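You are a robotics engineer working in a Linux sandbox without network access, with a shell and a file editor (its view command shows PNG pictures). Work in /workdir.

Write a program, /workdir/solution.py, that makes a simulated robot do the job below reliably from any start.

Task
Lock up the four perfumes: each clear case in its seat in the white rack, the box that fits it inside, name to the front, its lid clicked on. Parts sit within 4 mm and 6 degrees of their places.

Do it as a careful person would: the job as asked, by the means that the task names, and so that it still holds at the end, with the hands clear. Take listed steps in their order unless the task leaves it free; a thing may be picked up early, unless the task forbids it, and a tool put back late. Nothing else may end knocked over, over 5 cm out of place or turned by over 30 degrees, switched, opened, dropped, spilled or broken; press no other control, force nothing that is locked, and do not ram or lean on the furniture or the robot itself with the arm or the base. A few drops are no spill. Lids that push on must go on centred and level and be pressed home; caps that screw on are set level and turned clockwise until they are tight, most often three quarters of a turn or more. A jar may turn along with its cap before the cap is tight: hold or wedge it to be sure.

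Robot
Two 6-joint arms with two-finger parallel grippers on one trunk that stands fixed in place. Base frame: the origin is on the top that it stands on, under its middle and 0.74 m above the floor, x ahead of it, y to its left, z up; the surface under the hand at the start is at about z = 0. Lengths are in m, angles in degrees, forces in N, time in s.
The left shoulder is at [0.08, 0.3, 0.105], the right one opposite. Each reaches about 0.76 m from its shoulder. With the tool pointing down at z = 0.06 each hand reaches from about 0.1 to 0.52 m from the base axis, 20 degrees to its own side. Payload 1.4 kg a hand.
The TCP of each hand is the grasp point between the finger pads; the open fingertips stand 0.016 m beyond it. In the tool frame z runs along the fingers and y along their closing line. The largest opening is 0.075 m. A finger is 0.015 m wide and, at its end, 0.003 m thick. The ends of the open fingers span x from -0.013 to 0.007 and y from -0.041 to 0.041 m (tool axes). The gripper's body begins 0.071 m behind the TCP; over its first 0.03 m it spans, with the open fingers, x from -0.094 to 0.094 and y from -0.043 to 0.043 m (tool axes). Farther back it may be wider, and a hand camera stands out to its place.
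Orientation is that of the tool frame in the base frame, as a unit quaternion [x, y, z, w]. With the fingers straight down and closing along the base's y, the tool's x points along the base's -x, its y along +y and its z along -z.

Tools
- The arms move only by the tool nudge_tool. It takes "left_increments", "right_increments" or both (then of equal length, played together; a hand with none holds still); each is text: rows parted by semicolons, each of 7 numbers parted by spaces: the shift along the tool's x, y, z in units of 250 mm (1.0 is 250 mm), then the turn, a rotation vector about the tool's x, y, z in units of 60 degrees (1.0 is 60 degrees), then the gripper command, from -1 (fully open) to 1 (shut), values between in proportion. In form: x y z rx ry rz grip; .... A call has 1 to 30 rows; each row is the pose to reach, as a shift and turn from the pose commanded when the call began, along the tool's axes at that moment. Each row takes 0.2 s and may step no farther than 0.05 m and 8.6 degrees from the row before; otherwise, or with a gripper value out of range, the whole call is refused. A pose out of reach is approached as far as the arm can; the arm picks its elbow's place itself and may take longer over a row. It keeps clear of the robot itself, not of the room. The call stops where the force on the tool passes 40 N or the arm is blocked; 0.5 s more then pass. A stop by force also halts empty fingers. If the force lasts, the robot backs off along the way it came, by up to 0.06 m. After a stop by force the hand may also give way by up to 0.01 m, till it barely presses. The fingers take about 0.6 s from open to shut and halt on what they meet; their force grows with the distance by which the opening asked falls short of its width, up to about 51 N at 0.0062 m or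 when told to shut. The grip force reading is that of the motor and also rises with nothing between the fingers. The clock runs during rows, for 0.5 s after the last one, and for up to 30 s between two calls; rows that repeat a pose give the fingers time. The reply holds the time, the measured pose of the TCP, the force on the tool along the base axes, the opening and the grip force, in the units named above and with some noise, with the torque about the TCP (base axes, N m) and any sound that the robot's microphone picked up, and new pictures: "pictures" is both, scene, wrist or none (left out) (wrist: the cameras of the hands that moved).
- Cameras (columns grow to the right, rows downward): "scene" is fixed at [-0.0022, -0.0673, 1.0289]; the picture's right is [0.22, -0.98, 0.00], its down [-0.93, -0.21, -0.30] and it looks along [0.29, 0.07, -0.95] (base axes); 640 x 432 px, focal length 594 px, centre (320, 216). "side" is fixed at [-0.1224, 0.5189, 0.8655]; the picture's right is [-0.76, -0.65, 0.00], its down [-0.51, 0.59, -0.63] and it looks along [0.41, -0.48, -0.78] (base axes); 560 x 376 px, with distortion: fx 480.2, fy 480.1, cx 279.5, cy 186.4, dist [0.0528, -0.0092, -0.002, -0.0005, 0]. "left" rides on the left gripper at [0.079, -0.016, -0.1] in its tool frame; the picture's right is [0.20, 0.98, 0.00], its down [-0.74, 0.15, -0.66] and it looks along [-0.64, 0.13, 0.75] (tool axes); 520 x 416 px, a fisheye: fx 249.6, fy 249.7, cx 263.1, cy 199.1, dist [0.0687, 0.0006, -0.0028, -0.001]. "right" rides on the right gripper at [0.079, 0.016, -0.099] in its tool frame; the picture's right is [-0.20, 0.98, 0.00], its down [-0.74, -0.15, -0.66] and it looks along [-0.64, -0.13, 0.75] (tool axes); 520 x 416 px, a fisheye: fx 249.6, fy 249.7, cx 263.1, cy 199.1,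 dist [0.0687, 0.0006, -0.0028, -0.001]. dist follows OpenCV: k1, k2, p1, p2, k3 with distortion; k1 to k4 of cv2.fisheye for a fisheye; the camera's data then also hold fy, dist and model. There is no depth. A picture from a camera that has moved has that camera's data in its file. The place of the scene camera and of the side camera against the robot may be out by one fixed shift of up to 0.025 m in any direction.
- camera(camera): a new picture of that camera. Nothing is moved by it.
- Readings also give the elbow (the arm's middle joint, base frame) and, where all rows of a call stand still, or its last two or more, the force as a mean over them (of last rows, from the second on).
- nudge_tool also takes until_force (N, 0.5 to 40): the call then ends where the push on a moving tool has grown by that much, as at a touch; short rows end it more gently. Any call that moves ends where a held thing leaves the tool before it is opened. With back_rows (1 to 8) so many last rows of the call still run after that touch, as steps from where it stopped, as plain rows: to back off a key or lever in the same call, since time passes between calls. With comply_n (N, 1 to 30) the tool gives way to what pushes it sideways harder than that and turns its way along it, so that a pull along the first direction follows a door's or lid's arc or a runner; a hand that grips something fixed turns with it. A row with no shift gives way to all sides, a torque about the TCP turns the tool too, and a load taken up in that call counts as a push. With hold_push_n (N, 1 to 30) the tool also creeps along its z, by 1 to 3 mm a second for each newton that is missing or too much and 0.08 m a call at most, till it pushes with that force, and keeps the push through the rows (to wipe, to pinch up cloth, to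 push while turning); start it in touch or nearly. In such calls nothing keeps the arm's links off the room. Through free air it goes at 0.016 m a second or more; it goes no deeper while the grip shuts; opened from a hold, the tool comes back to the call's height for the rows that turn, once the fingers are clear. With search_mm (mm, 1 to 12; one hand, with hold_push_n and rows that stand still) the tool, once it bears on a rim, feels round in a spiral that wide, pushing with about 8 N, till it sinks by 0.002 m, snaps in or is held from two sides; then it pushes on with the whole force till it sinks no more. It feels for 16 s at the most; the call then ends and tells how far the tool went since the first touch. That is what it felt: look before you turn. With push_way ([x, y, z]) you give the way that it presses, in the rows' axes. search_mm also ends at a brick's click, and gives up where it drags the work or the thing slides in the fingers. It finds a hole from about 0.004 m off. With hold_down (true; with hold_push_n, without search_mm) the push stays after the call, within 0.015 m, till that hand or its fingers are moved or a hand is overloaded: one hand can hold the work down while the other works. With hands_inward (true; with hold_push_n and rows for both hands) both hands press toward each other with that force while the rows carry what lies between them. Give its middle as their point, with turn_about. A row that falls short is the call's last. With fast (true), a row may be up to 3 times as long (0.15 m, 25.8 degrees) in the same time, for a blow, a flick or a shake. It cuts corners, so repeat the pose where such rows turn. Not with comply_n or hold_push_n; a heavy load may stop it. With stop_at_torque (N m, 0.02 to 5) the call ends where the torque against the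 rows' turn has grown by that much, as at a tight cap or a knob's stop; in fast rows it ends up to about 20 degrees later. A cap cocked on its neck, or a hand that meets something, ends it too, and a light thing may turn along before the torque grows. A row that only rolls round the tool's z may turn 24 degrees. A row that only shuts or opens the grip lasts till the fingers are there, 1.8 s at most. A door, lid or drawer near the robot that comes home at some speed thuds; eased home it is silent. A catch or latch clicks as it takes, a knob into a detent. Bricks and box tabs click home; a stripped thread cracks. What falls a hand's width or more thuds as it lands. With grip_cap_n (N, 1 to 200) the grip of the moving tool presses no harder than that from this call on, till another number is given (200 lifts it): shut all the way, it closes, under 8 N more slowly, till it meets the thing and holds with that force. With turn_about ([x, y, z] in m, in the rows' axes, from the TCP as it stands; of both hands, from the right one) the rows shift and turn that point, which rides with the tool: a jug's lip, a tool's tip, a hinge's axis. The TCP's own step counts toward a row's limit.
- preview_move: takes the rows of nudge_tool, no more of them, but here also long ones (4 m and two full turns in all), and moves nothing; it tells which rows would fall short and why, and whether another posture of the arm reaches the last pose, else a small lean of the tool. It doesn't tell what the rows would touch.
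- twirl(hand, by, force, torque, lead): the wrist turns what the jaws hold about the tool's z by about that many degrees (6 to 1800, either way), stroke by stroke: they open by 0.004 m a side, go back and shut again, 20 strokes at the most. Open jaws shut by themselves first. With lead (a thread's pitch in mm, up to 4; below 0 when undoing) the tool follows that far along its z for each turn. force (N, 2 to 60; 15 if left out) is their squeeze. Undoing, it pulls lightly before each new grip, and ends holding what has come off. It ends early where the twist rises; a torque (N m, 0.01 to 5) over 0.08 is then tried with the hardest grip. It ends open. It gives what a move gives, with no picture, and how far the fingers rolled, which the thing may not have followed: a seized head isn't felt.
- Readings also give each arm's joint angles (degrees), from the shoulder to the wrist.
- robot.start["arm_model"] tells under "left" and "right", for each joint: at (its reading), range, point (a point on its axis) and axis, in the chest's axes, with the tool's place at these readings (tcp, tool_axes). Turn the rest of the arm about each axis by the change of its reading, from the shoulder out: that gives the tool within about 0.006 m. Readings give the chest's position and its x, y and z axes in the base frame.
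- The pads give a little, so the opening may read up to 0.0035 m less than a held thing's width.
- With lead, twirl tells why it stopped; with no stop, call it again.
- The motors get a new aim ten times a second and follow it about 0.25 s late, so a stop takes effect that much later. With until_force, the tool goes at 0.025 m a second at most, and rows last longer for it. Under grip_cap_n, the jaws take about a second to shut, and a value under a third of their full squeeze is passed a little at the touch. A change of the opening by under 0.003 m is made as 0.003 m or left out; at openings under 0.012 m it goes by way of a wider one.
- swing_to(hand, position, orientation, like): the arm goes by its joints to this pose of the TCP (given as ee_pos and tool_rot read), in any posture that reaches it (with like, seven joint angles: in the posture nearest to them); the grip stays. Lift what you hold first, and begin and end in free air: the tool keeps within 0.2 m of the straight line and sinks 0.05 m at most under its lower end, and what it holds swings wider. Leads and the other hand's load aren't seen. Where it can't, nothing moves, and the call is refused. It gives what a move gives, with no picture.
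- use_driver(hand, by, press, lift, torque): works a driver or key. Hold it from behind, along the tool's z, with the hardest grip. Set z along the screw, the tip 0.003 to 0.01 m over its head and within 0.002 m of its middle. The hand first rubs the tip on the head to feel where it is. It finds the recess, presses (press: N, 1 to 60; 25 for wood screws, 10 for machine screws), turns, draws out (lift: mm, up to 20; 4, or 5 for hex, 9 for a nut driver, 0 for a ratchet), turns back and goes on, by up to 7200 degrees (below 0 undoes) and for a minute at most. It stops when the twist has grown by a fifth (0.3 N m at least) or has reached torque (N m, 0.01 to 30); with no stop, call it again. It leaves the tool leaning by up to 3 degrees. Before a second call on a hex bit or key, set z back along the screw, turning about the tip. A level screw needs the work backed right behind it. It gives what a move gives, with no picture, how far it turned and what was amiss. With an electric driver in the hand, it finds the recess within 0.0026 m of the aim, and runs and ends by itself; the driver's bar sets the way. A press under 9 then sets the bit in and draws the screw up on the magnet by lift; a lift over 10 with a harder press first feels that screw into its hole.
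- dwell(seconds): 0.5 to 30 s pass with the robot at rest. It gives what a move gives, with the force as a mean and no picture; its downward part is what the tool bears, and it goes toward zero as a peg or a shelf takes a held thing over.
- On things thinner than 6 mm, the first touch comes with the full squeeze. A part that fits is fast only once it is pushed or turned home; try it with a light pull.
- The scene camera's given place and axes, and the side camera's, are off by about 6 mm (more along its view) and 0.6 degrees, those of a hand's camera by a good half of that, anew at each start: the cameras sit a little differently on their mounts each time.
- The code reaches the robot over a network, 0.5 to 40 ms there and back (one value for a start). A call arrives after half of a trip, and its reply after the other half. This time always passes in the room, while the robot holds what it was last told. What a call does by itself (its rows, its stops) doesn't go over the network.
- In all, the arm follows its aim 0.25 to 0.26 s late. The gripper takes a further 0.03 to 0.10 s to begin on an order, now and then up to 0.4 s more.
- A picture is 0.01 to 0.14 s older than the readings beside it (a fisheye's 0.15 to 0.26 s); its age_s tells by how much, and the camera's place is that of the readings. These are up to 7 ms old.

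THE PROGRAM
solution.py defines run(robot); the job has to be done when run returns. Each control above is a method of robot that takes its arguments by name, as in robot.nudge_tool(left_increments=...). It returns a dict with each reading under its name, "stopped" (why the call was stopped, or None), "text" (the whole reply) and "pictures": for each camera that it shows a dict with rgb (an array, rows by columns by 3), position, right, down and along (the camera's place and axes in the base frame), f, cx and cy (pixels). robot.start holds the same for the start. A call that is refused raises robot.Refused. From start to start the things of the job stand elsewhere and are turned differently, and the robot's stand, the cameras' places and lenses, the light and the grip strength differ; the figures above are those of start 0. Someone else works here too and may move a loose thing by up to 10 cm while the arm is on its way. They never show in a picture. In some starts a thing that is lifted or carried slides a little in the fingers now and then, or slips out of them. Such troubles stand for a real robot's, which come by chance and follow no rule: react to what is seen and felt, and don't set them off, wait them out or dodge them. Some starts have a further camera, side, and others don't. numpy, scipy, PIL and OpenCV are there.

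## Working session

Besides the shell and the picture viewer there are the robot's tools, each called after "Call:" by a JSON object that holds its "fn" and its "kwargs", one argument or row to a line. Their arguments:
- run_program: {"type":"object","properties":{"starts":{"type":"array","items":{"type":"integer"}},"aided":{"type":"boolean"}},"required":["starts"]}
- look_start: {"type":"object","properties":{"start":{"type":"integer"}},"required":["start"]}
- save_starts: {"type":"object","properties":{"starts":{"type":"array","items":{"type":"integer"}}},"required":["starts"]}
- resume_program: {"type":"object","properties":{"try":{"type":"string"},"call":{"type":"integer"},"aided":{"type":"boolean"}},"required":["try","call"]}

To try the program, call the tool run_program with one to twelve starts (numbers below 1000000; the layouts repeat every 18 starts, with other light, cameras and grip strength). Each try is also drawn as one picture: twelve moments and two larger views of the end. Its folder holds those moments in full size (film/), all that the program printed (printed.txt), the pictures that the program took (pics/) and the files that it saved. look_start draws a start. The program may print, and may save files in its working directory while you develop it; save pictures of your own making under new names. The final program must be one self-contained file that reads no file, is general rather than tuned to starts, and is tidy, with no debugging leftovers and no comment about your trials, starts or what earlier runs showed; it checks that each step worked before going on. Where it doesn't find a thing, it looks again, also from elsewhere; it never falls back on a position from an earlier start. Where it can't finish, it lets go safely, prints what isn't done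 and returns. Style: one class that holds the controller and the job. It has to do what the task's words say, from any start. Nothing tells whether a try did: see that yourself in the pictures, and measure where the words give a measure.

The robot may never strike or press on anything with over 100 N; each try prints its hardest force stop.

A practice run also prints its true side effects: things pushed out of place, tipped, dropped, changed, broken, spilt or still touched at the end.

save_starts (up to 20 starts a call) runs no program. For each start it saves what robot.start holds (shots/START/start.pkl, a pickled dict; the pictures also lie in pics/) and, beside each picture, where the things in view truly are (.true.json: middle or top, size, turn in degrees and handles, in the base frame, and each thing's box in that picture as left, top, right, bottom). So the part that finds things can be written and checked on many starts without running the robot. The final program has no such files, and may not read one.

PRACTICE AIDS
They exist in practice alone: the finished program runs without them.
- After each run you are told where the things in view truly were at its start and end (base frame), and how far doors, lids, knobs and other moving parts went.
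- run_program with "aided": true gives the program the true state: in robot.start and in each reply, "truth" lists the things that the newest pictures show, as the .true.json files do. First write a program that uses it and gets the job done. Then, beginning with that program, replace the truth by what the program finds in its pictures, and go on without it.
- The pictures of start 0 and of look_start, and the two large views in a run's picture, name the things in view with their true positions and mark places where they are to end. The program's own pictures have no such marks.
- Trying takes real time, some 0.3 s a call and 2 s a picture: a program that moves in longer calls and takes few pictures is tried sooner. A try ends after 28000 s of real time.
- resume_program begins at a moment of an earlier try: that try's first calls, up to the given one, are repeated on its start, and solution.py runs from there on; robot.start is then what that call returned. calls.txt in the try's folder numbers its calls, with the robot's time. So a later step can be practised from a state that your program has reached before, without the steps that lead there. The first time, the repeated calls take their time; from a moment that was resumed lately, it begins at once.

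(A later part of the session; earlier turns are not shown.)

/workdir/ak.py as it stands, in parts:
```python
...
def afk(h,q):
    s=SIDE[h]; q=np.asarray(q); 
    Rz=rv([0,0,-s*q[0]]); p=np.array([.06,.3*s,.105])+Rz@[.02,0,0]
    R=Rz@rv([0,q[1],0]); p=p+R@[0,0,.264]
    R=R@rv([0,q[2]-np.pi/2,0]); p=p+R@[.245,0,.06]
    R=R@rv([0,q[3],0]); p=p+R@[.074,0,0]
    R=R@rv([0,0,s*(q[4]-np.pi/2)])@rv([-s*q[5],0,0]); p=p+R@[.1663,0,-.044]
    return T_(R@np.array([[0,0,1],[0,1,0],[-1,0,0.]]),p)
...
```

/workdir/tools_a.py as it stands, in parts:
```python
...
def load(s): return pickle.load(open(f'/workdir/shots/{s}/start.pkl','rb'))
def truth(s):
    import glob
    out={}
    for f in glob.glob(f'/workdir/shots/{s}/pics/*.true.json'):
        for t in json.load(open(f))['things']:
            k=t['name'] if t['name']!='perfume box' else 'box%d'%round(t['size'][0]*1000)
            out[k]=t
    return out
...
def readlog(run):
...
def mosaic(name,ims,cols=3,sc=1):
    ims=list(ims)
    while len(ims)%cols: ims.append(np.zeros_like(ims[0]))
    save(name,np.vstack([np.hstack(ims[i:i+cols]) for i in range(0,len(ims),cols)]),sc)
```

```bash
cd /workdir; cat kin.py; cat rec.py; cat vis0.py; cat ex2.py
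```

```text
import numpy as np
from scipy.spatial.transform import Rotation as Rot
def T_(R,p):
    T=np.eye(4); T[:3,:3]=R; T[:3,3]=p; return T
def rv(v): return Rot.from_rotvec(v).as_matrix()
class Arm:
    def __init__(s,start,h):
        m=start['arm_model'][h]; k=[0,1,3,4,5,6]
        c=np.array(start['chest position'])
        s.at=np.radians(np.array(m['at'])[k]); s.rng=np.radians(np.array(m['range'])[k])
        s.pt=np.array(m['point'])[k]+c; s.ax=np.array(m['axis'])[k]; s.ax/=np.linalg.norm(s.ax,axis=1)[:,None]
        R=Rot.from_matrix(np.array(m['tool_axes']).T).as_matrix()
        s.T0=T_(R,np.array(m['tcp'])+c)
    def fk(s,q,jac=False):
        T=np.eye(4); A=[];P=[]
        for i in range(6):
            A.append(T[:3,:3]@s.ax[i]); P.append(T[:3,:3]@s.pt[i]+T[:3,3])
            R=rv(s.ax[i]*(q[i]-s.at[i])); T=T@T_(R,s.pt[i]-R@s.pt[i])
        T=T@s.T0
        if not jac: return T
        A=np.array(A);P=np.array(P)
        return T,np.vstack([np.cross(A,T[:3,3]-P).T,A.T]),P
    def ik(s,T,q0=None,n=40):
        q=(s.at if q0 is None else q0).copy()
        for _ in range(n):
            F,J,_p=s.fk(q,True)
            e=np.r_[T[:3,3]-F[:3,3],Rot.from_matrix(T[:3,:3]@F[:3,:3].T).as_rotvec()]
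            if np.abs(e).max()<1e-5: break
            W=np.array([1,1,1,.2,.2,.2])
            Jw=J*W[:,None]; dq=Jw.T@np.linalg.solve(Jw@Jw.T+1e-5*np.eye(6),e*W)
            q=q+dq*min(1,0.4/np.abs(dq).max())
        return q,np.abs(e).max()
def project(p,X):
    X=np.asarray(X,float); R=np.array([p['right'],p['down'],p['along']])
    c=(X-p['position'])@R.T
    return proj_c(p,c)
def proj_c(p,c):
    m=p.get('model'); fy=p.get('fy',p['f'])
    if m=='fisheye':
        r=np.hypot(c[...,0],c[...,1])+1e-12; t=np.arctan2(r,c[...,2]); k=p['dist']; t2=t*t
        s=t*(1+t2*(k[0]+t2*(k[1]+t2*(k[2]+t2*k[3]))))/r
        x,y=c[...,0]*s,c[...,1]*s
    else:
        x,y=c[...,0]/c[...,2],c[...,1]/c[...,2]
        if m=='radial':
            k1,k2,p1,p2,k3=p['dist']; r2=x*x+y*y; g=1+r2*(k1+r2*(k2+r2*k3))
            x,y=x*g+2*p1*x*y+p2*(r2+2*x*x),y*g+p1*(r2+2*y*y)+2*p2*x*y
    return np.stack([p['f']*x+p['cx'],fy*y+p['cy']],-1)

import pickle as _pk, time as _tm, zlib as _zl
class Rec:
    """dev only: logs every call and reply"""
    def __init__(s, robot):
        s.r=robot; s.start=robot.start; s.Refused=robot.Refused; s.f=open('log.pkl','wb'); s.n=0
        s.put('start',{},robot.start)
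    def put(s,name,kw,rep):
        _pk.dump((name,kw,rep),s.f); s.f.flush()
    def __getattr__(s,name):
        fn=getattr(s.r,name)
        def call(**kw):
            s.n+=1
            try: rep=fn(**kw)
            except s.Refused as e:
                s.put(name,kw,{'refused':str(e)}); raise
            s.put(name,kw,rep); return rep
        return call
from kin import *
import cv2
def camT(p): return T_(Rot.from_matrix(np.array([p['right'],p['down'],p['along']]).T).as_matrix(),p['position'])
def rect(w,d,z,x=0): 
    c=np.array([[-w/2+x,-d/2,z],[w/2+x,-d/2,z],[w/2+x,d/2,z],[-w/2+x,d/2,z]]); return [(c[i],c[(i+1)%4]) for i in range(4)]
def cuboid(w,d,h):
    a,b=rect(w,d,0),rect(w,d,h); return a+b+[(a[i][0],b[i][0]) for i in range(4)]
def pts(E,step=.004,trim=.002):
    P=[];D=[];I=[]
    for k,(a,b) in enumerate(E):
        L=np.linalg.norm(b-a); n=max(1,int((L-2*trim)/step)); u=(b-a)/L
        s=trim+(np.arange(n)+.5)/n*(L-2*trim); P.append(a+s[:,None]*u); D.append(np.tile(u,(n,1))); I+= [k]*n
    return np.vstack(P),np.vstack(D),np.array(I)
def hit(o,X,T,size,shr=.0006):
    Ti=np.linalg.inv(T); o=Ti[:3,:3]@o+Ti[:3,3]; X=X@Ti[:3,:3].T+Ti[:3,3]; d=X-o; d[np.abs(d)<1e-12]=1e-12
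    lo=np.array([-size[0]/2,-size[1]/2,0])+shr; hi=np.array([size[0]/2,size[1]/2,size[2]])-shr
    a=(lo-o)/d;b=(hi-o)/d; t0=np.minimum(a,b).max(1); t1=np.maximum(a,b).min(1)
    return (t0<t1)&(t0<1)&(t1>0)
def Tof(t): return T_(rv([0,0,np.radians(t['yaw'])]),[t['centre'][0],t['centre'][1],t['foot_top_z'][0]])
def geom(p,Tc,X,D):
    R=Tc[:3,:3]; c=(X-Tc[:3,3])@R; u=proj_c(p,c)
    G=np.stack([(proj_c(p,c+1e-5*R[k])-u)/1e-5 for k in range(3)],-1)  # N,2,3 world
    t=np.einsum('nij,nj->ni',G,D); ln=np.linalg.norm(t,axis=1); t/=ln[:,None]; n=np.c_[-t[:,1],t[:,0]]
    return u,t,n,np.einsum('ni,nij->nj',n,G),c,ln
def prof(img,u,t,n,R,ds=.5,along=(-1.2,0,1.2)):
    s=np.arange(-R,R+1e-6,ds); out=0
    for a in along:
        m=(u[:,None]+s[None,:,None]*n[:,None]+a*t[:,None]).astype(np.float32)
        out=out+cv2.remap(img,m,None,cv2.INTER_CUBIC,borderMode=cv2.BORDER_REPLICATE)
    return s,out/len(along)
def twist(T,d,c):
    R=rv(d[3:]); return T_(R,c-R@c+d[:3])@T
def feat(rgb):
    x=np.log(rgb.astype(np.float32)+12)
    return np.dstack([x.mean(2),1.5*(x[...,2]-x[...,0]),1.5*(x[...,1]-(x[...,0]+x[...,2])/2)])
def gripmask(p):
    g=p['rgb'].max(2); m=(g<75).astype(np.uint8); n,l=cv2.connectedComponents(m)
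    k=np.bincount(l[400:410,220:300].ravel()); k[0]=0
    m=(l==k.argmax()); yy,xx=np.mgrid[:416,:520]; m|=np.hypot(xx-p['cx'],yy-p['cy'])>285; m[:3]=1;m[-3:]=1;m[:,:3]=1;m[:,-3:]=1
    m|=(yy>300)&(xx>110)&(xx<440)
    return cv2.dilate(m.astype(np.uint8),np.ones((7,7)))>0
def visible(p,Tc,X,u,c,boxes,mask):
    h,w=p['rgb'].shape[:2]
    ok=(c[:,2]>.01)&(u[:,0]>1)&(u[:,0]<w-2)&(u[:,1]>1)&(u[:,1]<h-2)
    if mask is not None: ok[ok]&=~mask[u[ok,1].astype(int),u[ok,0].astype(int)]
    for T,s in boxes: ok&=~hit(Tc[:3,3],X,T,s)
    return ok
def response(F,u,t,n,R,pol):
    s,P=prof(F,u,t,n,R+1); d=P[:,4:]-P[:,:-4]; s=s[2:-2]
    m=np.linalg.norm(d,axis=2)
    m=np.where(pol[:,None]*d[...,0]<0,0,m)
    return s,m
def fitcam(p,Tc,X,D,I,boxes,mask,side,sig=(.015,.06),piv=None,stages=(30,10,4)):
    F=feat(p['rgb']); rng=np.random.default_rng(0); S=np.repeat(sig,3); acc=np.zeros(6)
    piv=Tc[:3,3].copy() if piv is None else piv
    for R in stages+(2.5,2.5,2.5):
        u,t,n,g,c,ln=geom(p,Tc,X,D); ok=visible(p,Tc,X,u,c,boxes,mask)
        u,t,n,g=u[ok],t[ok],n[ok],g[ok]
        pol=np.sign((g*side[ok]).sum(1))
        J=-np.c_[g,np.cross(X[ok]-piv,g)]
        s,m=response(F,u,t,n,R,pol)
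        if R>3:
            E=np.minimum(m/.12,1)**.7; mu=np.zeros(6); C=np.linalg.inv(np.diag(1/S**2)+J.T@J/len(J)/(R/2.)**2)
            for it in range(10):
                sd=np.sqrt(np.mean(np.einsum('ij,jk,ik->i',J,C,J)))
                Es=cv2.dilate(E.astype(np.float32),np.ones((1,2*int(sd*.4)+1))); Es=cv2.GaussianBlur(Es,(0,1),max(.5,sd*.3))
                Z=rng.multivariate_normal(mu,C,1500); k=np.clip(np.rint((Z@J.T+R)*2).astype(int),0,len(s)-1)
                sc=Es[np.arange(len(J)),k].sum(1)-2*(((Z+acc)/S)**2).sum(1); e=Z[np.argsort(-sc)[:60]]
                mu=e.mean(0); C=np.cov(e.T)*.85+C*.25
            d=e[0]
        else:
            k=np.clip((m*np.exp(-s**2/8)).argmax(1),1,len(s)-2); i=np.arange(len(k)); a,b,c_=m[i,k-1],m[i,k],m[i,k+1]
            r=s[k]+.5*np.clip(.5*(a-c_)/np.minimum(a-2*b+c_,-1e-6),-1,1); w0=np.minimum(b/.12,1)**2*(b>.03); d=np.zeros(6)
            for it in range(8):
                e=r-J@d; w=w0/(1+(e/.5)**2)/.5**2
                H=J.T@(J*w[:,None])+np.diag(1/S**2); d=np.linalg.solve(H,J.T@(w*r)-acc/S**2)
        Tc=twist(Tc,d,piv); acc+=d
    return Tc,dict(ok=ok,e=e,w=w0,u=u,g=g,J=J,C=np.linalg.inv(H),q=np.mean((np.abs(e)<1)*(w0>.1)))
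SX=[-.1425,-.0655,.0235,.1245]
def model(TR,kinds=('rack','lid','box')):
    X=[];D=[];I=[];S=[];boxes=[];names=[]
    for k,t in TR.items():
        T=Tof(t); sz=t['size']
        if k=='perfume rack':
            E=rect(.36,.08,.022)
            for i in range(4): E+=rect(.049+.012*i,.047,.0205,SX[i])
            P,d,i=pts(E); sd=np.cross([0,0,1],d)*np.where(i<4,1,-1)[:,None]
        elif ('lid' in k or 'box' in k):
            E=cuboid(sz[0],sz[1],sz[2]-.001*('lid' in k)); P,d,i=pts(E); sd=0*d; boxes.append((T,sz))
        else: continue
        X.append(P@T[:3,:3].T+T[:3,3]);D.append(d@T[:3,:3].T);S.append(sd@T[:3,:3].T);I.append(i+len(names)); names+=[(k,j) for j in range(len(E))]
    return np.vstack(X),np.vstack(D),np.concatenate(I),np.vstack(S),boxes,names
def draw(p,u,col=(0,255,0),im=None):
    im=p['rgb'].copy() if im is None else im
    for x in u: cv2.circle(im,tuple(np.round(x*16).astype(int)),10,col,-1,cv2.LINE_AA,4)
    return im
def tool(p,az,tilt):
    x=np.array([np.cos(np.radians(az)),np.sin(np.radians(az)),0]); z=np.array([0,0,-1.]); y=np.cross(z,x)
    return T_(np.c_[x,y,z]@rv([0,-np.radians(tilt),0]),p)
def pose(r,h): return T_(Rot.from_quat(r[h+'_tool_rot']).as_matrix(),r[h+'_ee_pos'])
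class X:
    def __init__(s,robot):
        s.r=robot; s.last=robot.start; s.cmd={h:pose(s.last,h) for h in('left','right')}; s.g={'left':-1,'right':-1}; s.log=[]
    def rows(s,h,Q,tag=None,**kw):
        for i in range(0,len(Q),30):
            C=s.cmd[h]; out=[]
            for q in Q[i:i+30]:
                T=afk(h,q); D=np.linalg.inv(C)@T
                out.append(' '.join('%.6f'%v for v in [*(D[:3,3]/.25),*(Rot.from_matrix(D[:3,:3]).as_rotvec(degrees=True)/60),s.g[h]]))
            s.last=s.r.nudge_tool(**{h+'_increments':';'.join(out)},**kw); s.cmd[h]=T
            if s.last['stopped']: print('STOP',s.last['text']); s.cmd[h]=pose(s.last,h); break
        s.log.append((tag,h,np.array(Q[-1]),aik(h,pose(s.last,h)),s.last[h+'_force']))
    def joint(s,h,T,**kw):
        q0=aik(h,s.cmd[h]); q=aik(h,T); print(h,np.degrees(q).round())
        n=int(np.abs(q-q0).sum()/.1)+1
        s.rows(h,[q0+(q-q0)*k/n for k in range(1,n+1)]+[q],**kw); return q
    def pic(s,c): return s.r.camera(camera=c)
def run(robot):
    robot=Rec(robot); x=X(robot)
    for h,sg in (('left',1),('right',-1)):
        x.joint(h,tool([.34,.3*sg,.22],180,20))
    h='left'; q0=x.joint(h,tool([.33,.05,.2],120,25))
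    for j in range(6):
        q=q0.copy()
        for d in [1]*22+[-1]*36+[1]*14:
            q[j]+=d*np.radians(.1 if j==0 else .2); x.rows(h,[q],tag=('stair',j))
    rng=np.random.default_rng(1)
    for k in range(40):
        qa=aik(h,x.cmd[h]); q=q0+np.radians(rng.uniform(-5,5,6)); n=(2,6)[k%2]
        while np.abs(q-qa).sum()/n>.14: n+=1
        x.rows(h,[qa+(q-qa)*i/n for i in range(1,n+1)],tag=('rand',n)); x.rows(h,[q,q,q],tag=('wait',n))
    _pk.dump(x.log,open('j.pkl','wb'))
    x.joint('left',tool([.3,.1,.24],100,60))
    for g in (-1,0,1):
        x.g['left']=g; x.rows('left',[aik('left',x.cmd['left'])]*3); x.pic('left')
    x.g['left']=-1; x.rows('left',[aik('left',x.cmd['left'])]*3)
    for p,az,t in (([.3,-.08,.26],-100,55),([.3,-.08,.2],-100,70),([.22,-.05,.25],-130,50),([.4,-.08,.25],-80,60)):
        x.joint('right',tool(p,az,t)); x.pic('right'); x.pic('left')
    x.pic('scene'); x.pic('side')
    for g in (0,1):
        x.g['right']=g; x.rows('right',[aik('right',x.cmd['right'])]*3); x.pic('right')
```

View /workdir/start0/pics/000_scene.png

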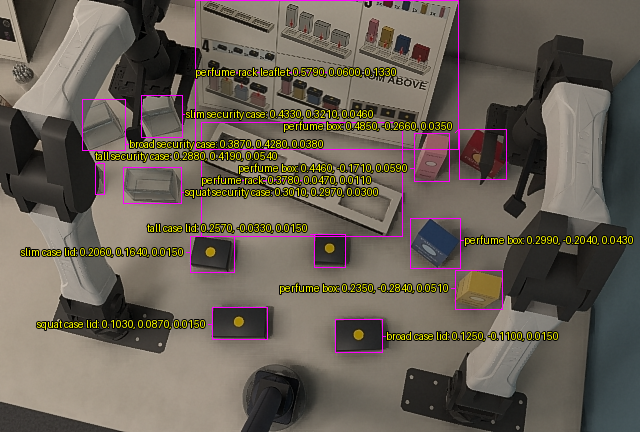

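```bash
cd /workdir; ls v runs runs/*; cat t8.py; cat t7.py; python3 -c "
from tools_a import *
L=readlog(4)
print(len(L)); 
for i,(n,k,r) in enumerate(L[:8]): print(i,n,{a:str(b)[:80] for a,b in k.items()}, list(r.keys()))
print(L[1][2]['text'])
print(L[0][2]['truth'])
"
```

```text
runs:
003_start12
004_start4
005_start22

runs/003_start12:
pics

runs/004_start4:
calls.txt
film
film.png
log.pkl
pics
printed.txt
solution.py

runs/005_start22:
calls.txt
film
film.png
j.pkl
log.pkl
pics
printed.txt
solution.py

v:
m0.png
m1.png
m2.png
s0.png
sd0.png
w.png
from tools_a import *; from vis0 import *
np.set_printoptions(precision=2,suppress=True,linewidth=200)
L=readlog(4); st=L[0][2]
F=pickle.load(open('fit4b0.pkl','rb'))
def pose(r,h): return T_(Rot.from_quat(r[h+'_tool_rot']).as_matrix(),r[h+'_ee_pos'])
def adj(p,c): # twist about c -> columns
    return np.block([[np.eye(3),-np.cross(np.eye(3),p-c).T*1],[np.zeros((3,3)),np.eye(3)]])
for h in ('left','right'):
    a=Arm(st,h); rows=[]; qp=None; dirs=np.zeros(6)
    for hh,r,p,Tc in F:
        if hh!=h: continue
        q=np.radians(r[h+'_joint angles'])[[0,1,3,4,5,6]]; T,J,P=a.fk(q,True); T0=camT(p)
        if qp is not None: dirs=np.clip(dirs+(q-qp)/np.radians(.4),-1,1)
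        qp=q
        Dl=Tc@np.linalg.inv(T0); tcp=T[:3,3]; y=np.r_[Dl[:3,:3]@tcp+Dl[:3,3]-tcp,Rot.from_matrix(Dl[:3,:3]).as_rotvec()]
        R=T[:3,:3]
        Jm=np.block([[R,np.cross(R.T,tcp-tcp).T],[np.zeros((3,3)),R]])
        Jb=np.block([[np.eye(3),np.cross(np.eye(3),tcp-P[1]).T],[np.zeros((3,3)),np.eye(3)]])
        # gravity moment of a mass at hand centre
        cm=tcp-R[:,2]*.13; tau=np.array([np.dot(np.cross(cm-P[i],[0,0,-1]),J[3:,i]) for i in range(6)])
        rows.append((y,dict(off=(J,.04),mount=(Jm,np.repeat([.005,.04],3)),base=(Jb,np.repeat([.005,.02],3)),play=(J*dirs,.01),sag=(J*tau,.05),scale=(J*(q-a.at),.02),gsign=(J*np.tanh(tau/.01),.01))))
    W=np.repeat([1/.001,1/.003],3)
    for use in (['off'],['mount'],['off','mount'],['off','mount','base'],['off','mount','play'],['off','mount','play','sag'],['off','mount','play','gsign'],['off','mount','play','scale'],['off','mount','base','play'],['off','mount','base','play','sag','scale','gsign']):
        A=np.vstack([np.hstack([r[1][k][0] for k in use])*W[:,None] for r in rows]); y=np.concatenate([r[0]*W for r in rows])
        s=np.concatenate([np.broadcast_to(rows[0][1][k][1],6) for k in use])
        Hi=np.linalg.inv(A.T@A+np.diag(1/s**2)); x=Hi@A.T@y; e=(y-A@x).reshape(-1,6)
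        loo=np.array([np.linalg.solve(np.eye(6)-A[6*i:6*i+6]@Hi@A[6*i:6*i+6].T,e[i]) for i in range(len(e))])/W
        print(h,use,'loo rms mm',np.sqrt((loo[:,:3]**2).mean(0))*1000,'deg',np.degrees(np.sqrt((loo[:,3:]**2).mean(0))))
        if len(use)>5 or use==['off','mount','play']:
            for i,k in enumerate(use): print('     ',k,x[6*i:6*i+6]*(np.repeat([1000,57.3],3) if k in('mount','base') else 57.3))
from tools_a import *; from vis0 import *
np.set_printoptions(precision=2,suppress=True,linewidth=200)
L=readlog(4); st=L[0][2]; TR=tdict(st['truth'])
fits=pickle.load(open('fit4.pkl','rb'))
sel=[f for i,f in enumerate(fits) if i<23 or i>57]
objs=[k for k in TR if 'lid' in k or 'box' in k]
# global params
names=['rw','rd','rz','sz','sdx','sdy','s0','s1','s2','s3','lidw','lidd','lidh','boxw','boxd','boxh']+[f'{h}_{a}' for h in('left','right') for a in('f','fy','cx','cy','k1','k2')]+[f'{k}_{a}' for k in objs for a in 'xyr']+['rack_r']
ix={n:i for i,n in enumerate(names)}
def build(v):
    g=lambda n:v[ix[n]]; X=[];D=[];S=[];boxes=[]
    for k,t in TR.items():
        T=Tof(t); sz=np.array(t['size'])
        if k=='perfume rack':
            T=T@T_(rv([0,0,g('rack_r')]),[0,0,0])
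            E=rect(.36+g('rw'),.08+g('rd'),.022+g('rz')); E0=rect(.36,.08,.022)
            for i in range(4): E+=rect(.049+.012*i+g('sdx'),.047+g('sdy'),.0205+g('sz'),SX[i]+g(f's{i}')); E0+=rect(.049+.012*i,.047,.0205)
        elif k in objs:
            T=T_(rv([0,0,g(k+'_r')])@T[:3,:3],T[:3,3]+[g(k+'_x'),g(k+'_y'),0]); c='lid' if 'lid' in k else 'box'
            sz=sz-[0,0,.001*(c=='lid')]; E0=cuboid(*sz); sz=sz+[g(c+'w'),g(c+'d'),g(c+'h')]; E=cuboid(*sz); boxes.append((T,sz))
        else: continue
        for j,((a,b),(a0,b0)) in enumerate(zip(E,E0)):
            n=int(np.linalg.norm(b0-a0)/.004)-1; s=(np.arange(n)+1)/(n+1); d=(b-a)/np.linalg.norm(b-a)
            X.append((a+s[:,None]*(b-a))@T[:3,:3].T+T[:3,3]); D.append(np.tile(T[:3,:3]@d,(n,1)))
            S.append(np.cross([0,0,1],D[-1])*((1 if j<4 else -1) if k=='perfume rack' else 0))
    return np.vstack(X),np.vstack(D),np.vstack(S),boxes
def cam(p,h,v):
    g=lambda n:v[ix[h+'_'+n]]; q=dict(p); q['f']=p['f']+g('f'); q['fy']=p['fy']+g('f')+g('fy'); q['cx']=p['cx']+g('cx'); q['cy']=p['cy']+g('cy'); q['dist']=p['dist']+[g('k1'),g('k2'),0,0]; return q
import sys
free_int=int(sys.argv[1])
sig=np.array([.002]*16+([5,2,5,5,.03,.01] if free_int else [1e-6]*6)*2+[.001,.001,.01]*len(objs)+[.01]); sig[ix['rw']]=1e-5; sig[ix['rz']]=1e-5
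v=np.zeros(len(names)); Ts=[f[3] for f in sel]; FF=[feat(f[2]['rgb']) for f in sel]; MM=[gripmask(f[2]) for f in sel]
for it in range(7):
    X,D,S,boxes=build(v); dX=[(build(v+1e-5*np.eye(len(v))[i])[0]-X)/1e-5 for i in range(len(v))]; dX=np.stack(dX,-1)
    H=np.diag(1/sig**2); b=-v/sig**2; keep=[]; mads=[]
    for j,(h,r,p,_,o) in enumerate(sel):
        q=cam(p,h,v); Tc=Ts[j]; u,t,n,g,c,ln=geom(q,Tc,X,D); ok=visible(q,Tc,X,u,c,boxes,MM[j]); u,t,n,g,c=u[ok],t[ok],n[ok],g[ok],c[ok]
        s,m=response(FF[j],u,t,n,2.5,np.sign((g*S[ok]).sum(1)))
        k=np.clip((m*np.exp(-s**2/8)).argmax(1),1,len(s)-2); i=np.arange(len(k)); a,bb,c_=m[i,k-1],m[i,k],m[i,k+1]
        e=s[k]+.5*np.clip(.5*(a-c_)/np.minimum(a-2*bb+c_,-1e-6),-1,1); w=np.minimum(bb/.12,1)**2*(bb>.03)/(1+(e/.7)**2)
        Jc=-np.c_[g,np.cross(X[ok]-Tc[:3,3],g)]; Jg=np.einsum('ni,nij->nj',g,dX[ok])
        for a_ in ('f','fy','cx','cy','k1','k2'):
            vv=v.copy(); vv[ix[h+'_'+a_]]+=1e-4; Jg[:,ix[h+'_'+a_]]=((proj_c(cam(p,h,vv),c)-u)*n).sum(1)/1e-4
        A=np.linalg.inv(Jc.T@(Jc*w[:,None])+np.eye(6)*1e-3); B=Jc.T@(Jg*w[:,None]); bc=Jc.T@(w*e)
        H+=Jg.T@(Jg*w[:,None])-B.T@A@B; b+=Jg.T@(w*e)-B.T@A@bc; keep.append((A,B,bc)); mads.append(np.median(np.abs(e[w>.2])))
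    d=np.linalg.solve(H,b); v+=d
    for j,(A,B,bc) in enumerate(keep): Ts[j]=twist(Ts[j],A@(bc-B@d),Ts[j][:3,3].copy())
    print(it,np.mean(mads[:23]),np.mean(mads[23:]))
sd=np.sqrt(np.diag(np.linalg.inv(H)))
print({n:round(v[i]*(1 if n.startswith(('left','right')) else 57.3 if n.endswith('_r') else 1000),3) for n,i in ix.items() if i<28 or n=='rack_r'}.__repr__().replace('np.float64',''))
pickle.dump([(f[0],f[1],f[2],T) for f,T in zip(sel,Ts)],open(f'fit4b{free_int}.pkl','wb'))
201
0 start {} ['stopped', 'text', 't', 'left_ee_pos', 'left_tool_rot', 'left_force', 'left_ft_torque', 'left_grip_width', 'left_finger_force', 'left_joint angles', 'left_elbow', 'right_ee_pos', 'right_tool_rot', 'right_force', 'right_ft_torque', 'right_grip_width', 'right_finger_force', 'right_joint angles', 'right_elbow', 'chest position', 'chest axes', 'truth', 'pictures', 'arm_model']
1 nudge_tool {'left_increments': '0.04515 0.00502 -0.07823 -0.00396 -0.06896 0.00187 -1.00000;0.09029 0.01005 -0.1'} ['stopped', 'text', 't', 'left_ee_pos', 'left_tool_rot', 'left_force', 'left_ft_torque', 'left_grip_width', 'left_finger_force', 'left_joint angles', 'left_elbow', 'right_ee_pos', 'right_tool_rot', 'right_force', 'right_ft_torque', 'right_grip_width', 'right_finger_force', 'right_joint angles', 'right_elbow', "left joints allow a turn about the tool's z of", 'chest position', 'chest axes', 'truth', 'pictures']
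2 nudge_tool {'right_increments': '0.04802 -0.00507 -0.07709 0.00314 -0.06781 -0.00211 -1.00000;0.09604 -0.01015 -0'} ['stopped', 'text', 't', 'left_ee_pos', 'left_tool_rot', 'left_force', 'left_ft_torque', 'left_grip_width', 'left_finger_force', 'left_joint angles', 'left_elbow', 'right_ee_pos', 'right_tool_rot', 'right_force', 'right_ft_torque', 'right_grip_width', 'right_finger_force', 'right_joint angles', 'right_elbow', "right joints allow a turn about the tool's z of", 'chest position', 'chest axes', 'truth', 'pictures']
3 nudge_tool {'left_increments': '-0.00478 -0.03821 0.00653 0.00277 0.00748 -0.00094 -1.00000;-0.00846 -0.07688 0.'} ['stopped', 'text', 't', 'left_ee_pos', 'left_tool_rot', 'left_force', 'left_ft_torque', 'left_grip_width', 'left_finger_force', 'left_joint angles', 'left_elbow', 'right_ee_pos', 'right_tool_rot', 'right_force', 'right_ft_torque', 'right_grip_width', 'right_finger_force', 'right_joint angles', 'right_elbow', "left joints allow a turn about the tool's z of", 'chest position', 'chest axes', 'truth', 'pictures']
4 camera {'camera': 'left'} ['stopped', 'text', 'taken', 'truth', 'pictures']
5 nudge_tool {'left_increments': '-0.00531 -0.01428 0.00030 0.01268 0.00303 0.04947 -1.00000;-0.01076 -0.02867 0.0'} ['stopped', 'text', 't', 'left_ee_pos', 'left_tool_rot', 'left_force', 'left_ft_torque', 'left_grip_width', 'left_finger_force', 'left_joint angles', 'left_elbow', 'right_ee_pos', 'right_tool_rot', 'right_force', 'right_ft_torque', 'right_grip_width', 'right_finger_force', 'right_joint angles', 'right_elbow', "left joints allow a turn about the tool's z of", 'chest position', 'chest axes', 'truth', 'pictures']
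6 camera {'camera': 'left'} ['stopped', 'text', 'taken', 'truth', 'pictures']
7 nudge_tool {'left_increments': '-0.01089 -0.00169 0.00934 0.01589 0.00133 0.05038 -1.00000;-0.02214 -0.00344 0.0'} ['stopped', 'text', 't', 'left_ee_pos', 'left_tool_rot', 'left_force', 'left_ft_torque', 'left_grip_width', 'left_finger_force', 'left_joint angles', 'left_elbow', 'right_ee_pos', 'right_tool_rot', 'right_force', 'right_ft_torque', 'right_grip_width', 'right_finger_force', 'right_joint angles', 'right_elbow', "left joints allow a turn about the tool's z of", 'chest position', 'chest axes', 'truth', 'pictures']
t: 1.8
left_ee_pos: [0.3426, 0.2956, 0.2219]
left_tool_rot: [-0.002, 0.985, -0.01, 0.174]
left_force: [2.9, -1.4, 4.0]
left_ft_torque: [-0.12, -0.03, 0.06]
left_grip_width: 0.075
left_finger_force: 0.1
left_joint angles: [0.3, -2.7, 0.0, 84.6, 78.0, 89.0, 0.6]
left_elbow: [0.0669, 0.2999, 0.3689]
right_ee_pos: [0.3996, -0.292, 0.1234]
right_tool_rot: [0.003, 1.0, 0.009, -0.003]
right_force: [-0.8, 1.0, -0.3]
right_ft_torque: [-0.02, 0.0, -0.01]
right_grip_width: 0.075
right_finger_force: 0.1
right_joint angles: [0.7, 25.4, 0.0, 73.8, 81.1, 89.0, 1.1]
right_elbow: [0.1932, -0.2979, 0.3439]
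left joints allow a turn about the tool's z of: [120.0, -120.0]
chest position: [-0.0, 0.0001, 0.1049]
chest axes: [[1.0, 0.0, 0.0], [0.0, 1.0, 0.0], [0.0, 0.0, 1.0]]
[{'name': 'perfume rack', 'centre': [0.393, -0.001, 0.011], 'size': [0.36, 0.08, 0.022], 'yaw': -92.0, 'tilt': 0, 'foot_top_z': [0.0, 0.022]}, {'name': 'tall security case', 'centre': [0.268, 0.252, 0.054], 'size': [0.045, 0.043, 0.108], 'yaw': 96.0, 'tilt': 0, 'foot_top_z': [0.0, 0.108]}, {'name': 'perfume box', 'centre': [0.485, -0.225, 0.059], 'size': [0.036, 0.034, 0.118], 'yaw': -79.0, 'tilt': 0, 'foot_top_z': [0.0, 0.118]}, {'name': 'slim security case', 'centre': [0.441, 0.237, 0.046], 'size': [0.057, 0.043, 0.092], 'yaw': -93.0, 'tilt': 0, 'foot_top_z': [0.0, 0.092]}, {'name': 'perfume box', 'centre': [0.273, -0.347, 0.051], 'size': [0.048, 0.034, 0.102], 'yaw': 4.0, 'tilt': 0, 'foot_top_z': [0.0, 0.102]}, {'name': 'broad security case', 'centre': [0.427, 0.368, 0.038], 'size': [0.069, 0.043, 0.076], 'yaw': -88.0, 'tilt': 0, 'foot_top_z': [0.0, 0.076]}, {'name': 'perfume box', 'centre': [0.315, -0.263, 0.043], 'size': [0.06, 0.034, 0.086], 'yaw': -68.0, 'tilt': 0, 'foot_top_z': [0.0, 0.086]}, {'name': 'squat security case', 'centre': [0.363, 0.255, 0.03], 'size': [0.081, 0.043, 0.06], 'yaw': -106.0, 'tilt': 0, 'foot_top_z': [0.0, 0.06]}, {'name': 'perfume box', 'centre': [0.525, -0.346, 0.035], 'size': [0.072, 0.034, 0.07], 'yaw': -66.0, 'tilt': 0, 'foot_top_z': [0.0, 0.07]}, {'name': 'tall case lid', 'centre': [0.279, -0.033, 0.015], 'size': [0.051, 0.049, 0.029], 'yaw': -87.0, 'tilt': 0, 'foot_top_z': [0.0, 0.029]}, {'name': 'slim case lid', 'centre': [0.286, 0.056, 0.015], 'size': [0.063, 0.049, 0.029], 'yaw': -100.0, 'tilt': 0, 'foot_top_z': [0.0, 0.029]}, {'name': 'broad case lid', 'centre': [0.175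, -0.006, 0.015], 'size': [0.075, 0.049, 0.029], 'yaw': -60.0, 'tilt': 0, 'foot_top_z': [0.0, 0.029]}, {'name': 'squat case lid', 'centre': [0.25, 0.159, 0.015], 'size': [0.087, 0.049, 0.029], 'yaw': -73.0, 'tilt': 0, 'foot_top_z': [0.0, 0.029]}, {'name': 'buff tester bottle', 'centre': [0.43, 0.49, 0.037], 'size': [0.036, 0.036, 0.073], 'yaw': -99.0, 'tilt': 0, 'foot_top_z': [0.0, 0.073]}, {'name': 'bottle pump', 'centre': [0.33, 0.503, 0.052], 'size': [0.026, 0.026, 0.088], 'yaw': -90.0, 'tilt': 0, 'foot_top_z': [0.008, 0.096]}, {'name': 'pump holder', 'centre': [0.33, 0.535, 0.028], 'size': [0.11, 0.05, 0.056], 'yaw': -90.0, 'tilt': 0, 'foot_top_z': [0.0, 0.056]}]
```

```bash
cd /workdir; python3 -c "
from tools_a import *
L=readlog(4)
P=[r['pictures'][k['camera']]['rgb'] for n,k,r in L if n=='camera' and k['camera'] in('left','right')]
print(len(P))
mosaic('m0',[P[i] for i in (2,14,26,33,40,47)],3)
mosaic('m1',[P[i] for i in (50,54,58,62,68,74) if i<len(P)],3)
"
```

```text
78
```

View /workdir/v/m0.png

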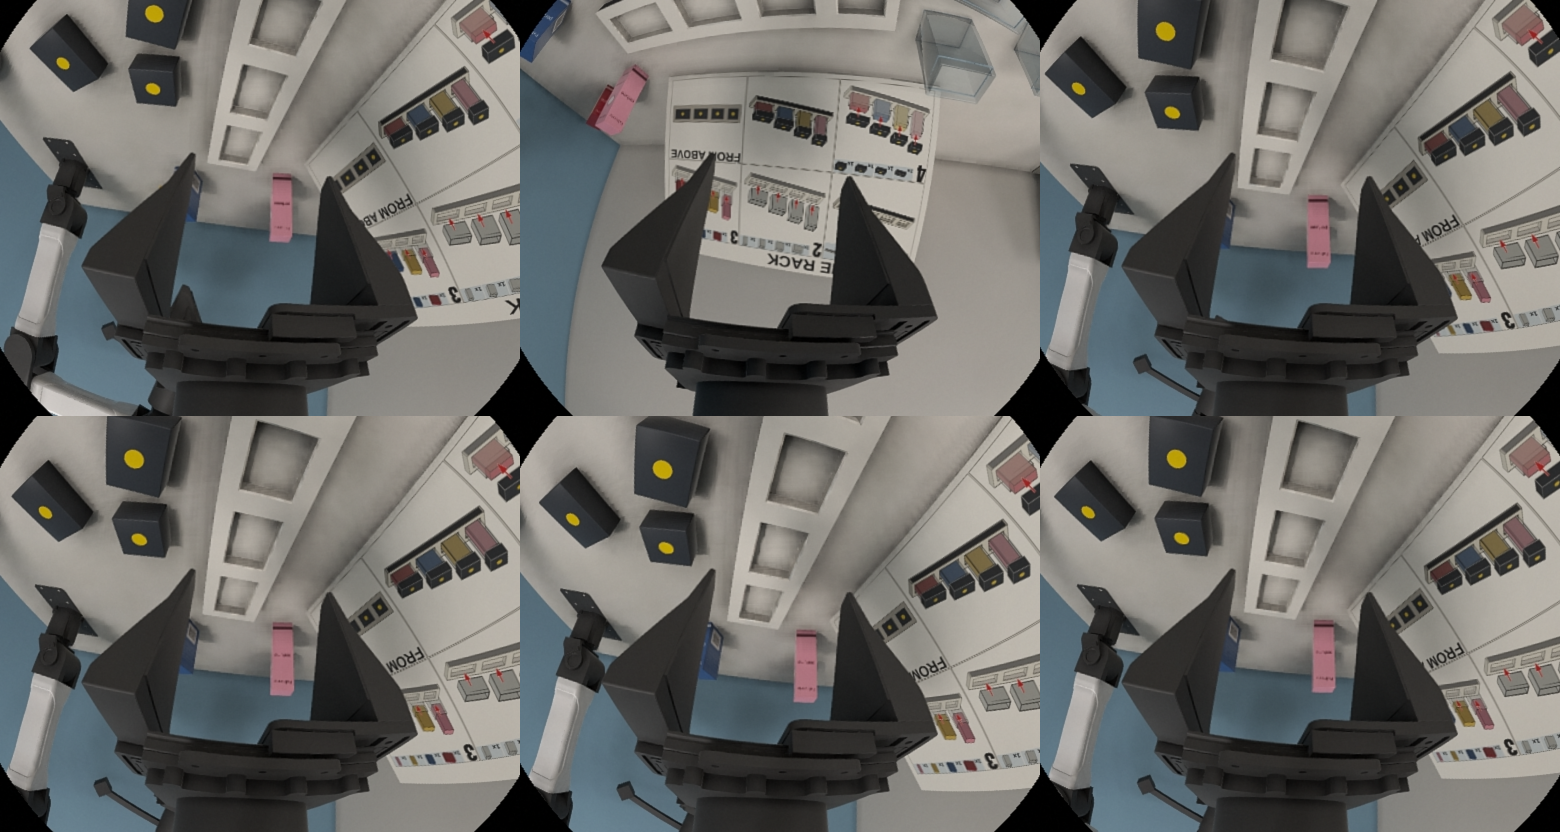

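View /workdir/v/m1.png

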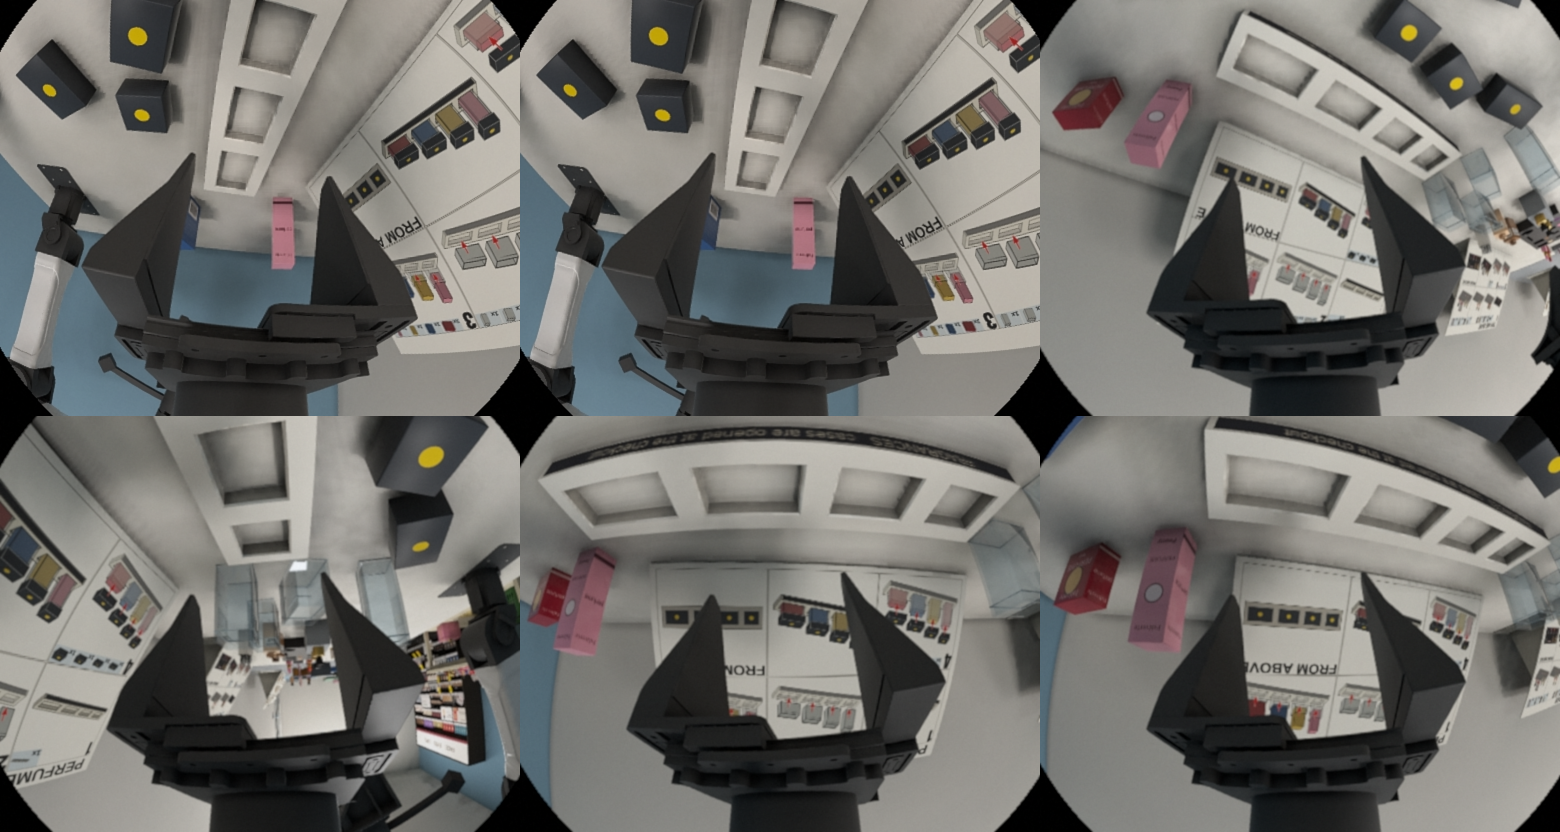

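```bash
cd /workdir; cat > t16.py <<'E'
from tools_a import *; from kin import *; exec(open('ak.py').read())
import glob,os
np.set_printoptions(precision=4,suppress=True,linewidth=200)
L=readlog(4); r=L[3][2]
print({k:r[k] for k in r if k.startswith('left')}); print({k:v for k,v in L[4][2]['pictures']['left'].items() if k!='rgb'})
for s in list(range(18))+[1000,1005]:
    d=load(s); T=truth(s); out=[]
    for h in('left','right'):
        q=np.radians(d[h+'_joint angles'])[[0,1,3,4,5,6]]; out+=list((afk(h,q)[:3,3]-d[h+'_ee_pos'])*1000)
    rk=T['perfume rack']; lf=T.get('perfume rack leaflet')
    oth={k:t for k,t in T.items() if not any(x in k for x in('security case','case lid','perfume rack')) and not(k.startswith('box') and k[3:].isdigit())}
    print(s,np.round(out,1),rk['centre'][:2],rk['yaw'],lf and (lf['centre'],lf['yaw'],lf['size']),'maxcase y',max([t['centre'][1] for k,t in T.items() if 'security' in k] or [0]), [(k[:12],t['centre'][:2],t['foot_top_z'][1]) for k,t in sorted(oth.items(),key=lambda a:a[1]['centre'][1])[:2]])
E
python3 t16.py
```

```text
{'left_ee_pos': [0.3322, 0.149, 0.1994], 'left_tool_rot': [0.002, 0.991, -0.011, 0.134], 'left_force': [-6.4, 6.3, -8.0], 'left_ft_torque': [-0.15, -0.1, -0.14], 'left_grip_width': 0.075, 'left_finger_force': 0.0, 'left_joint angles': [28.6, 6.3, 0.0, 80.0, 79.4, 96.1, 27.5], 'left_elbow': [0.1028, 0.2771, 0.3668], "left joints allow a turn about the tool's z of": [150.0, -90.0]}
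{'position': array([0.2284, 0.1355, 0.2757]), 'right': array([-0.1863,  0.9795, -0.0768]), 'down': array([0.5396, 0.1673, 0.8251]), 'along': array([ 0.8211,  0.1123, -0.5597]), 'f': 249.6, 'cx': 263.1, 'cy': 199.1, 'fy': 249.7, 'dist': array([ 0.0687,  0.0006, -0.0028, -0.001 ]), 'model': 'fisheye', 'age_s': 0.234}
0 [ 0.1  0.4  0.1 -0.2 -0.3  0. ] [0.378, 0.047] -101.0 ([0.579, 0.06, 0.133], -90.0, [0.42, 0.193, 0.265]) maxcase y 0.428 [('buff tester ', [0.38, 0.54], 0.073), ('bottle pump', [0.28, 0.553], 0.096)]
1 [ 0.3  0.2  0.2 -0.1  0.4  0.1] [0.422, -0.052] -89.0 None maxcase y 0.304 [('buff tester ', [0.43, 0.44], 0.073), ('bottle pump', [0.33, 0.453], 0.096)]
2 [-0.3  0.3 -0.2  0.1  0.6  0. ] [0.412, -0.052] -89.0 None maxcase y 0.332 [('buff tester ', [0.43, 0.44], 0.073), ('bottle pump', [0.33, 0.453], 0.096)]
3 [-0.3 -0.2 -0.3  0.1  0.  -0.3] [0.41, 0.005] -81.0 None maxcase y 0.343 [('buff tester ', [0.43, 0.49], 0.073), ('bottle pump', [0.33, 0.503], 0.096)]
4 [-0.3 -0.2  0.  -0.1  0.2  0.1] [0.393, -0.001] -92.0 None maxcase y 0.368 [('buff tester ', [0.43, 0.49], 0.073), ('bottle pump', [0.33, 0.503], 0.096)]
5 [ 0.2  0.1  0.   0.4 -0.4  0.3] [0.375, 0.032] -87.0 ([0.61, 0.061, 0.133], -93.0, [0.42, 0.193, 0.265]) maxcase y 0.438 [('buff tester ', [0.43, 0.54], 0.073), ('bottle pump', [0.33, 0.553], 0.096)]
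6 [ 0.1 -0.3  0.   0.1 -0.  -0.3] [0.394, 0.021] -89.0 None maxcase y 0.377 [('buff tester ', [0.43, 0.49], 0.073), ('bottle pump', [0.33, 0.503], 0.096)]
7 [ 0.1 -0.   0.4  0.   0.2  0.3] [0.406, -0.047] -95.0 None maxcase y 0.357 [('buff tester ', [0.43, 0.44], 0.073), ('bottle pump', [0.33, 0.453], 0.096)]
8 [ 0.3 -0.1  0.2 -0.1  0.  -0.2] [0.423, -0.042] -90.0 None maxcase y 0.316 [('buff tester ', [0.43, 0.44], 0.073), ('bottle pump', [0.33, 0.453], 0.096)]
9 [ 0.3  0.  -0.2  0.3 -0.2  0. ] [0.343, 0.094] -90.0 ([0.538, 0.093, 0.133], -92.0, [0.42, 0.193, 0.265]) maxcase y 0.465 [('buff tester ', [0.38, 0.59], 0.073), ('bottle pump', [0.28, 0.603], 0.096)]
10 [ 0.1  0.4 -0.2  0.1 -0.1 -0.2] [0.371, 0.032] -94.0 ([0.571, 0.12, 0.133], -87.0, [0.42, 0.193, 0.265]) maxcase y 0.403 [('buff tester ', [0.38, 0.54], 0.073), ('bottle pump', [0.28, 0.553], 0.096)]
11 [ 0.2 -0.3  0.1  0.2 -0.1  0.1] [0.372, 0.007] -90.0 None maxcase y 0.35 [('buff tester ', [0.43, 0.49], 0.073), ('bottle pump', [0.33, 0.503], 0.096)]
12 [ 0.2  0.3  0.1 -0.1  0.1  0.2] [0.326, -0.051] -84.0 None maxcase y 0.344 [('buff tester ', [0.38, 0.44], 0.073), ('bottle pump', [0.28, 0.453], 0.096)]
13 [ 0.3  0.3 -0.2  0.  -0.4 -0.5] [0.378, -0.048] -92.0 None maxcase y 0.333 [('buff tester ', [0.43, 0.44], 0.073), ('bottle pump', [0.33, 0.453], 0.096)]
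14 [ 0.1 -0.1 -0.1 -0.   0.   0.2] [0.379, -0.002] -81.0 None maxcase y 0.354 [('buff tester ', [0.38, 0.49], 0.073), ('bottle pump', [0.28, 0.503], 0.096)]
15 [ 0.  -0.2  0.1  0.2  0.3 -0.1] [0.401, 0.054] -100.0 None maxcase y 0.396 [('buff tester ', [0.43, 0.54], 0.073), ('bottle pump', [0.33, 0.553], 0.096)]
16 [ 0.2 -0.1 -0.1  0.  -0.3  0. ] [0.411, -0.091] -90.0 None maxcase y 0.262 [('buff tester ', [0.43, 0.39], 0.073), ('bottle pump', [0.33, 0.403], 0.096)]
17 [-0.   0.1 -0.1  0.5 -0.1  0. ] [0.419, -0.048] -94.0 None maxcase y 0.275 [('buff tester ', [0.43, 0.44], 0.073), ('bottle pump', [0.33, 0.453], 0.096)]
1000 [ 0.   0.2  0.1 -0.   0.  -0. ] [0.371, 0.032] -94.0 ([0.571, 0.12, 0.133], -87.0, [0.42, 0.193, 0.265]) maxcase y 0.403 [('buff tester ', [0.38, 0.54], 0.073), ('bottle pump', [0.28, 0.553], 0.096)]
1005 [-0.1 -0.1 -0.3  0.2  0.3 -0.1] [0.401, 0.054] -100.0 None maxcase y 0.396 [('buff tester ', [0.43, 0.54], 0.073), ('bottle pump', [0.33, 0.553], 0.096)]
```

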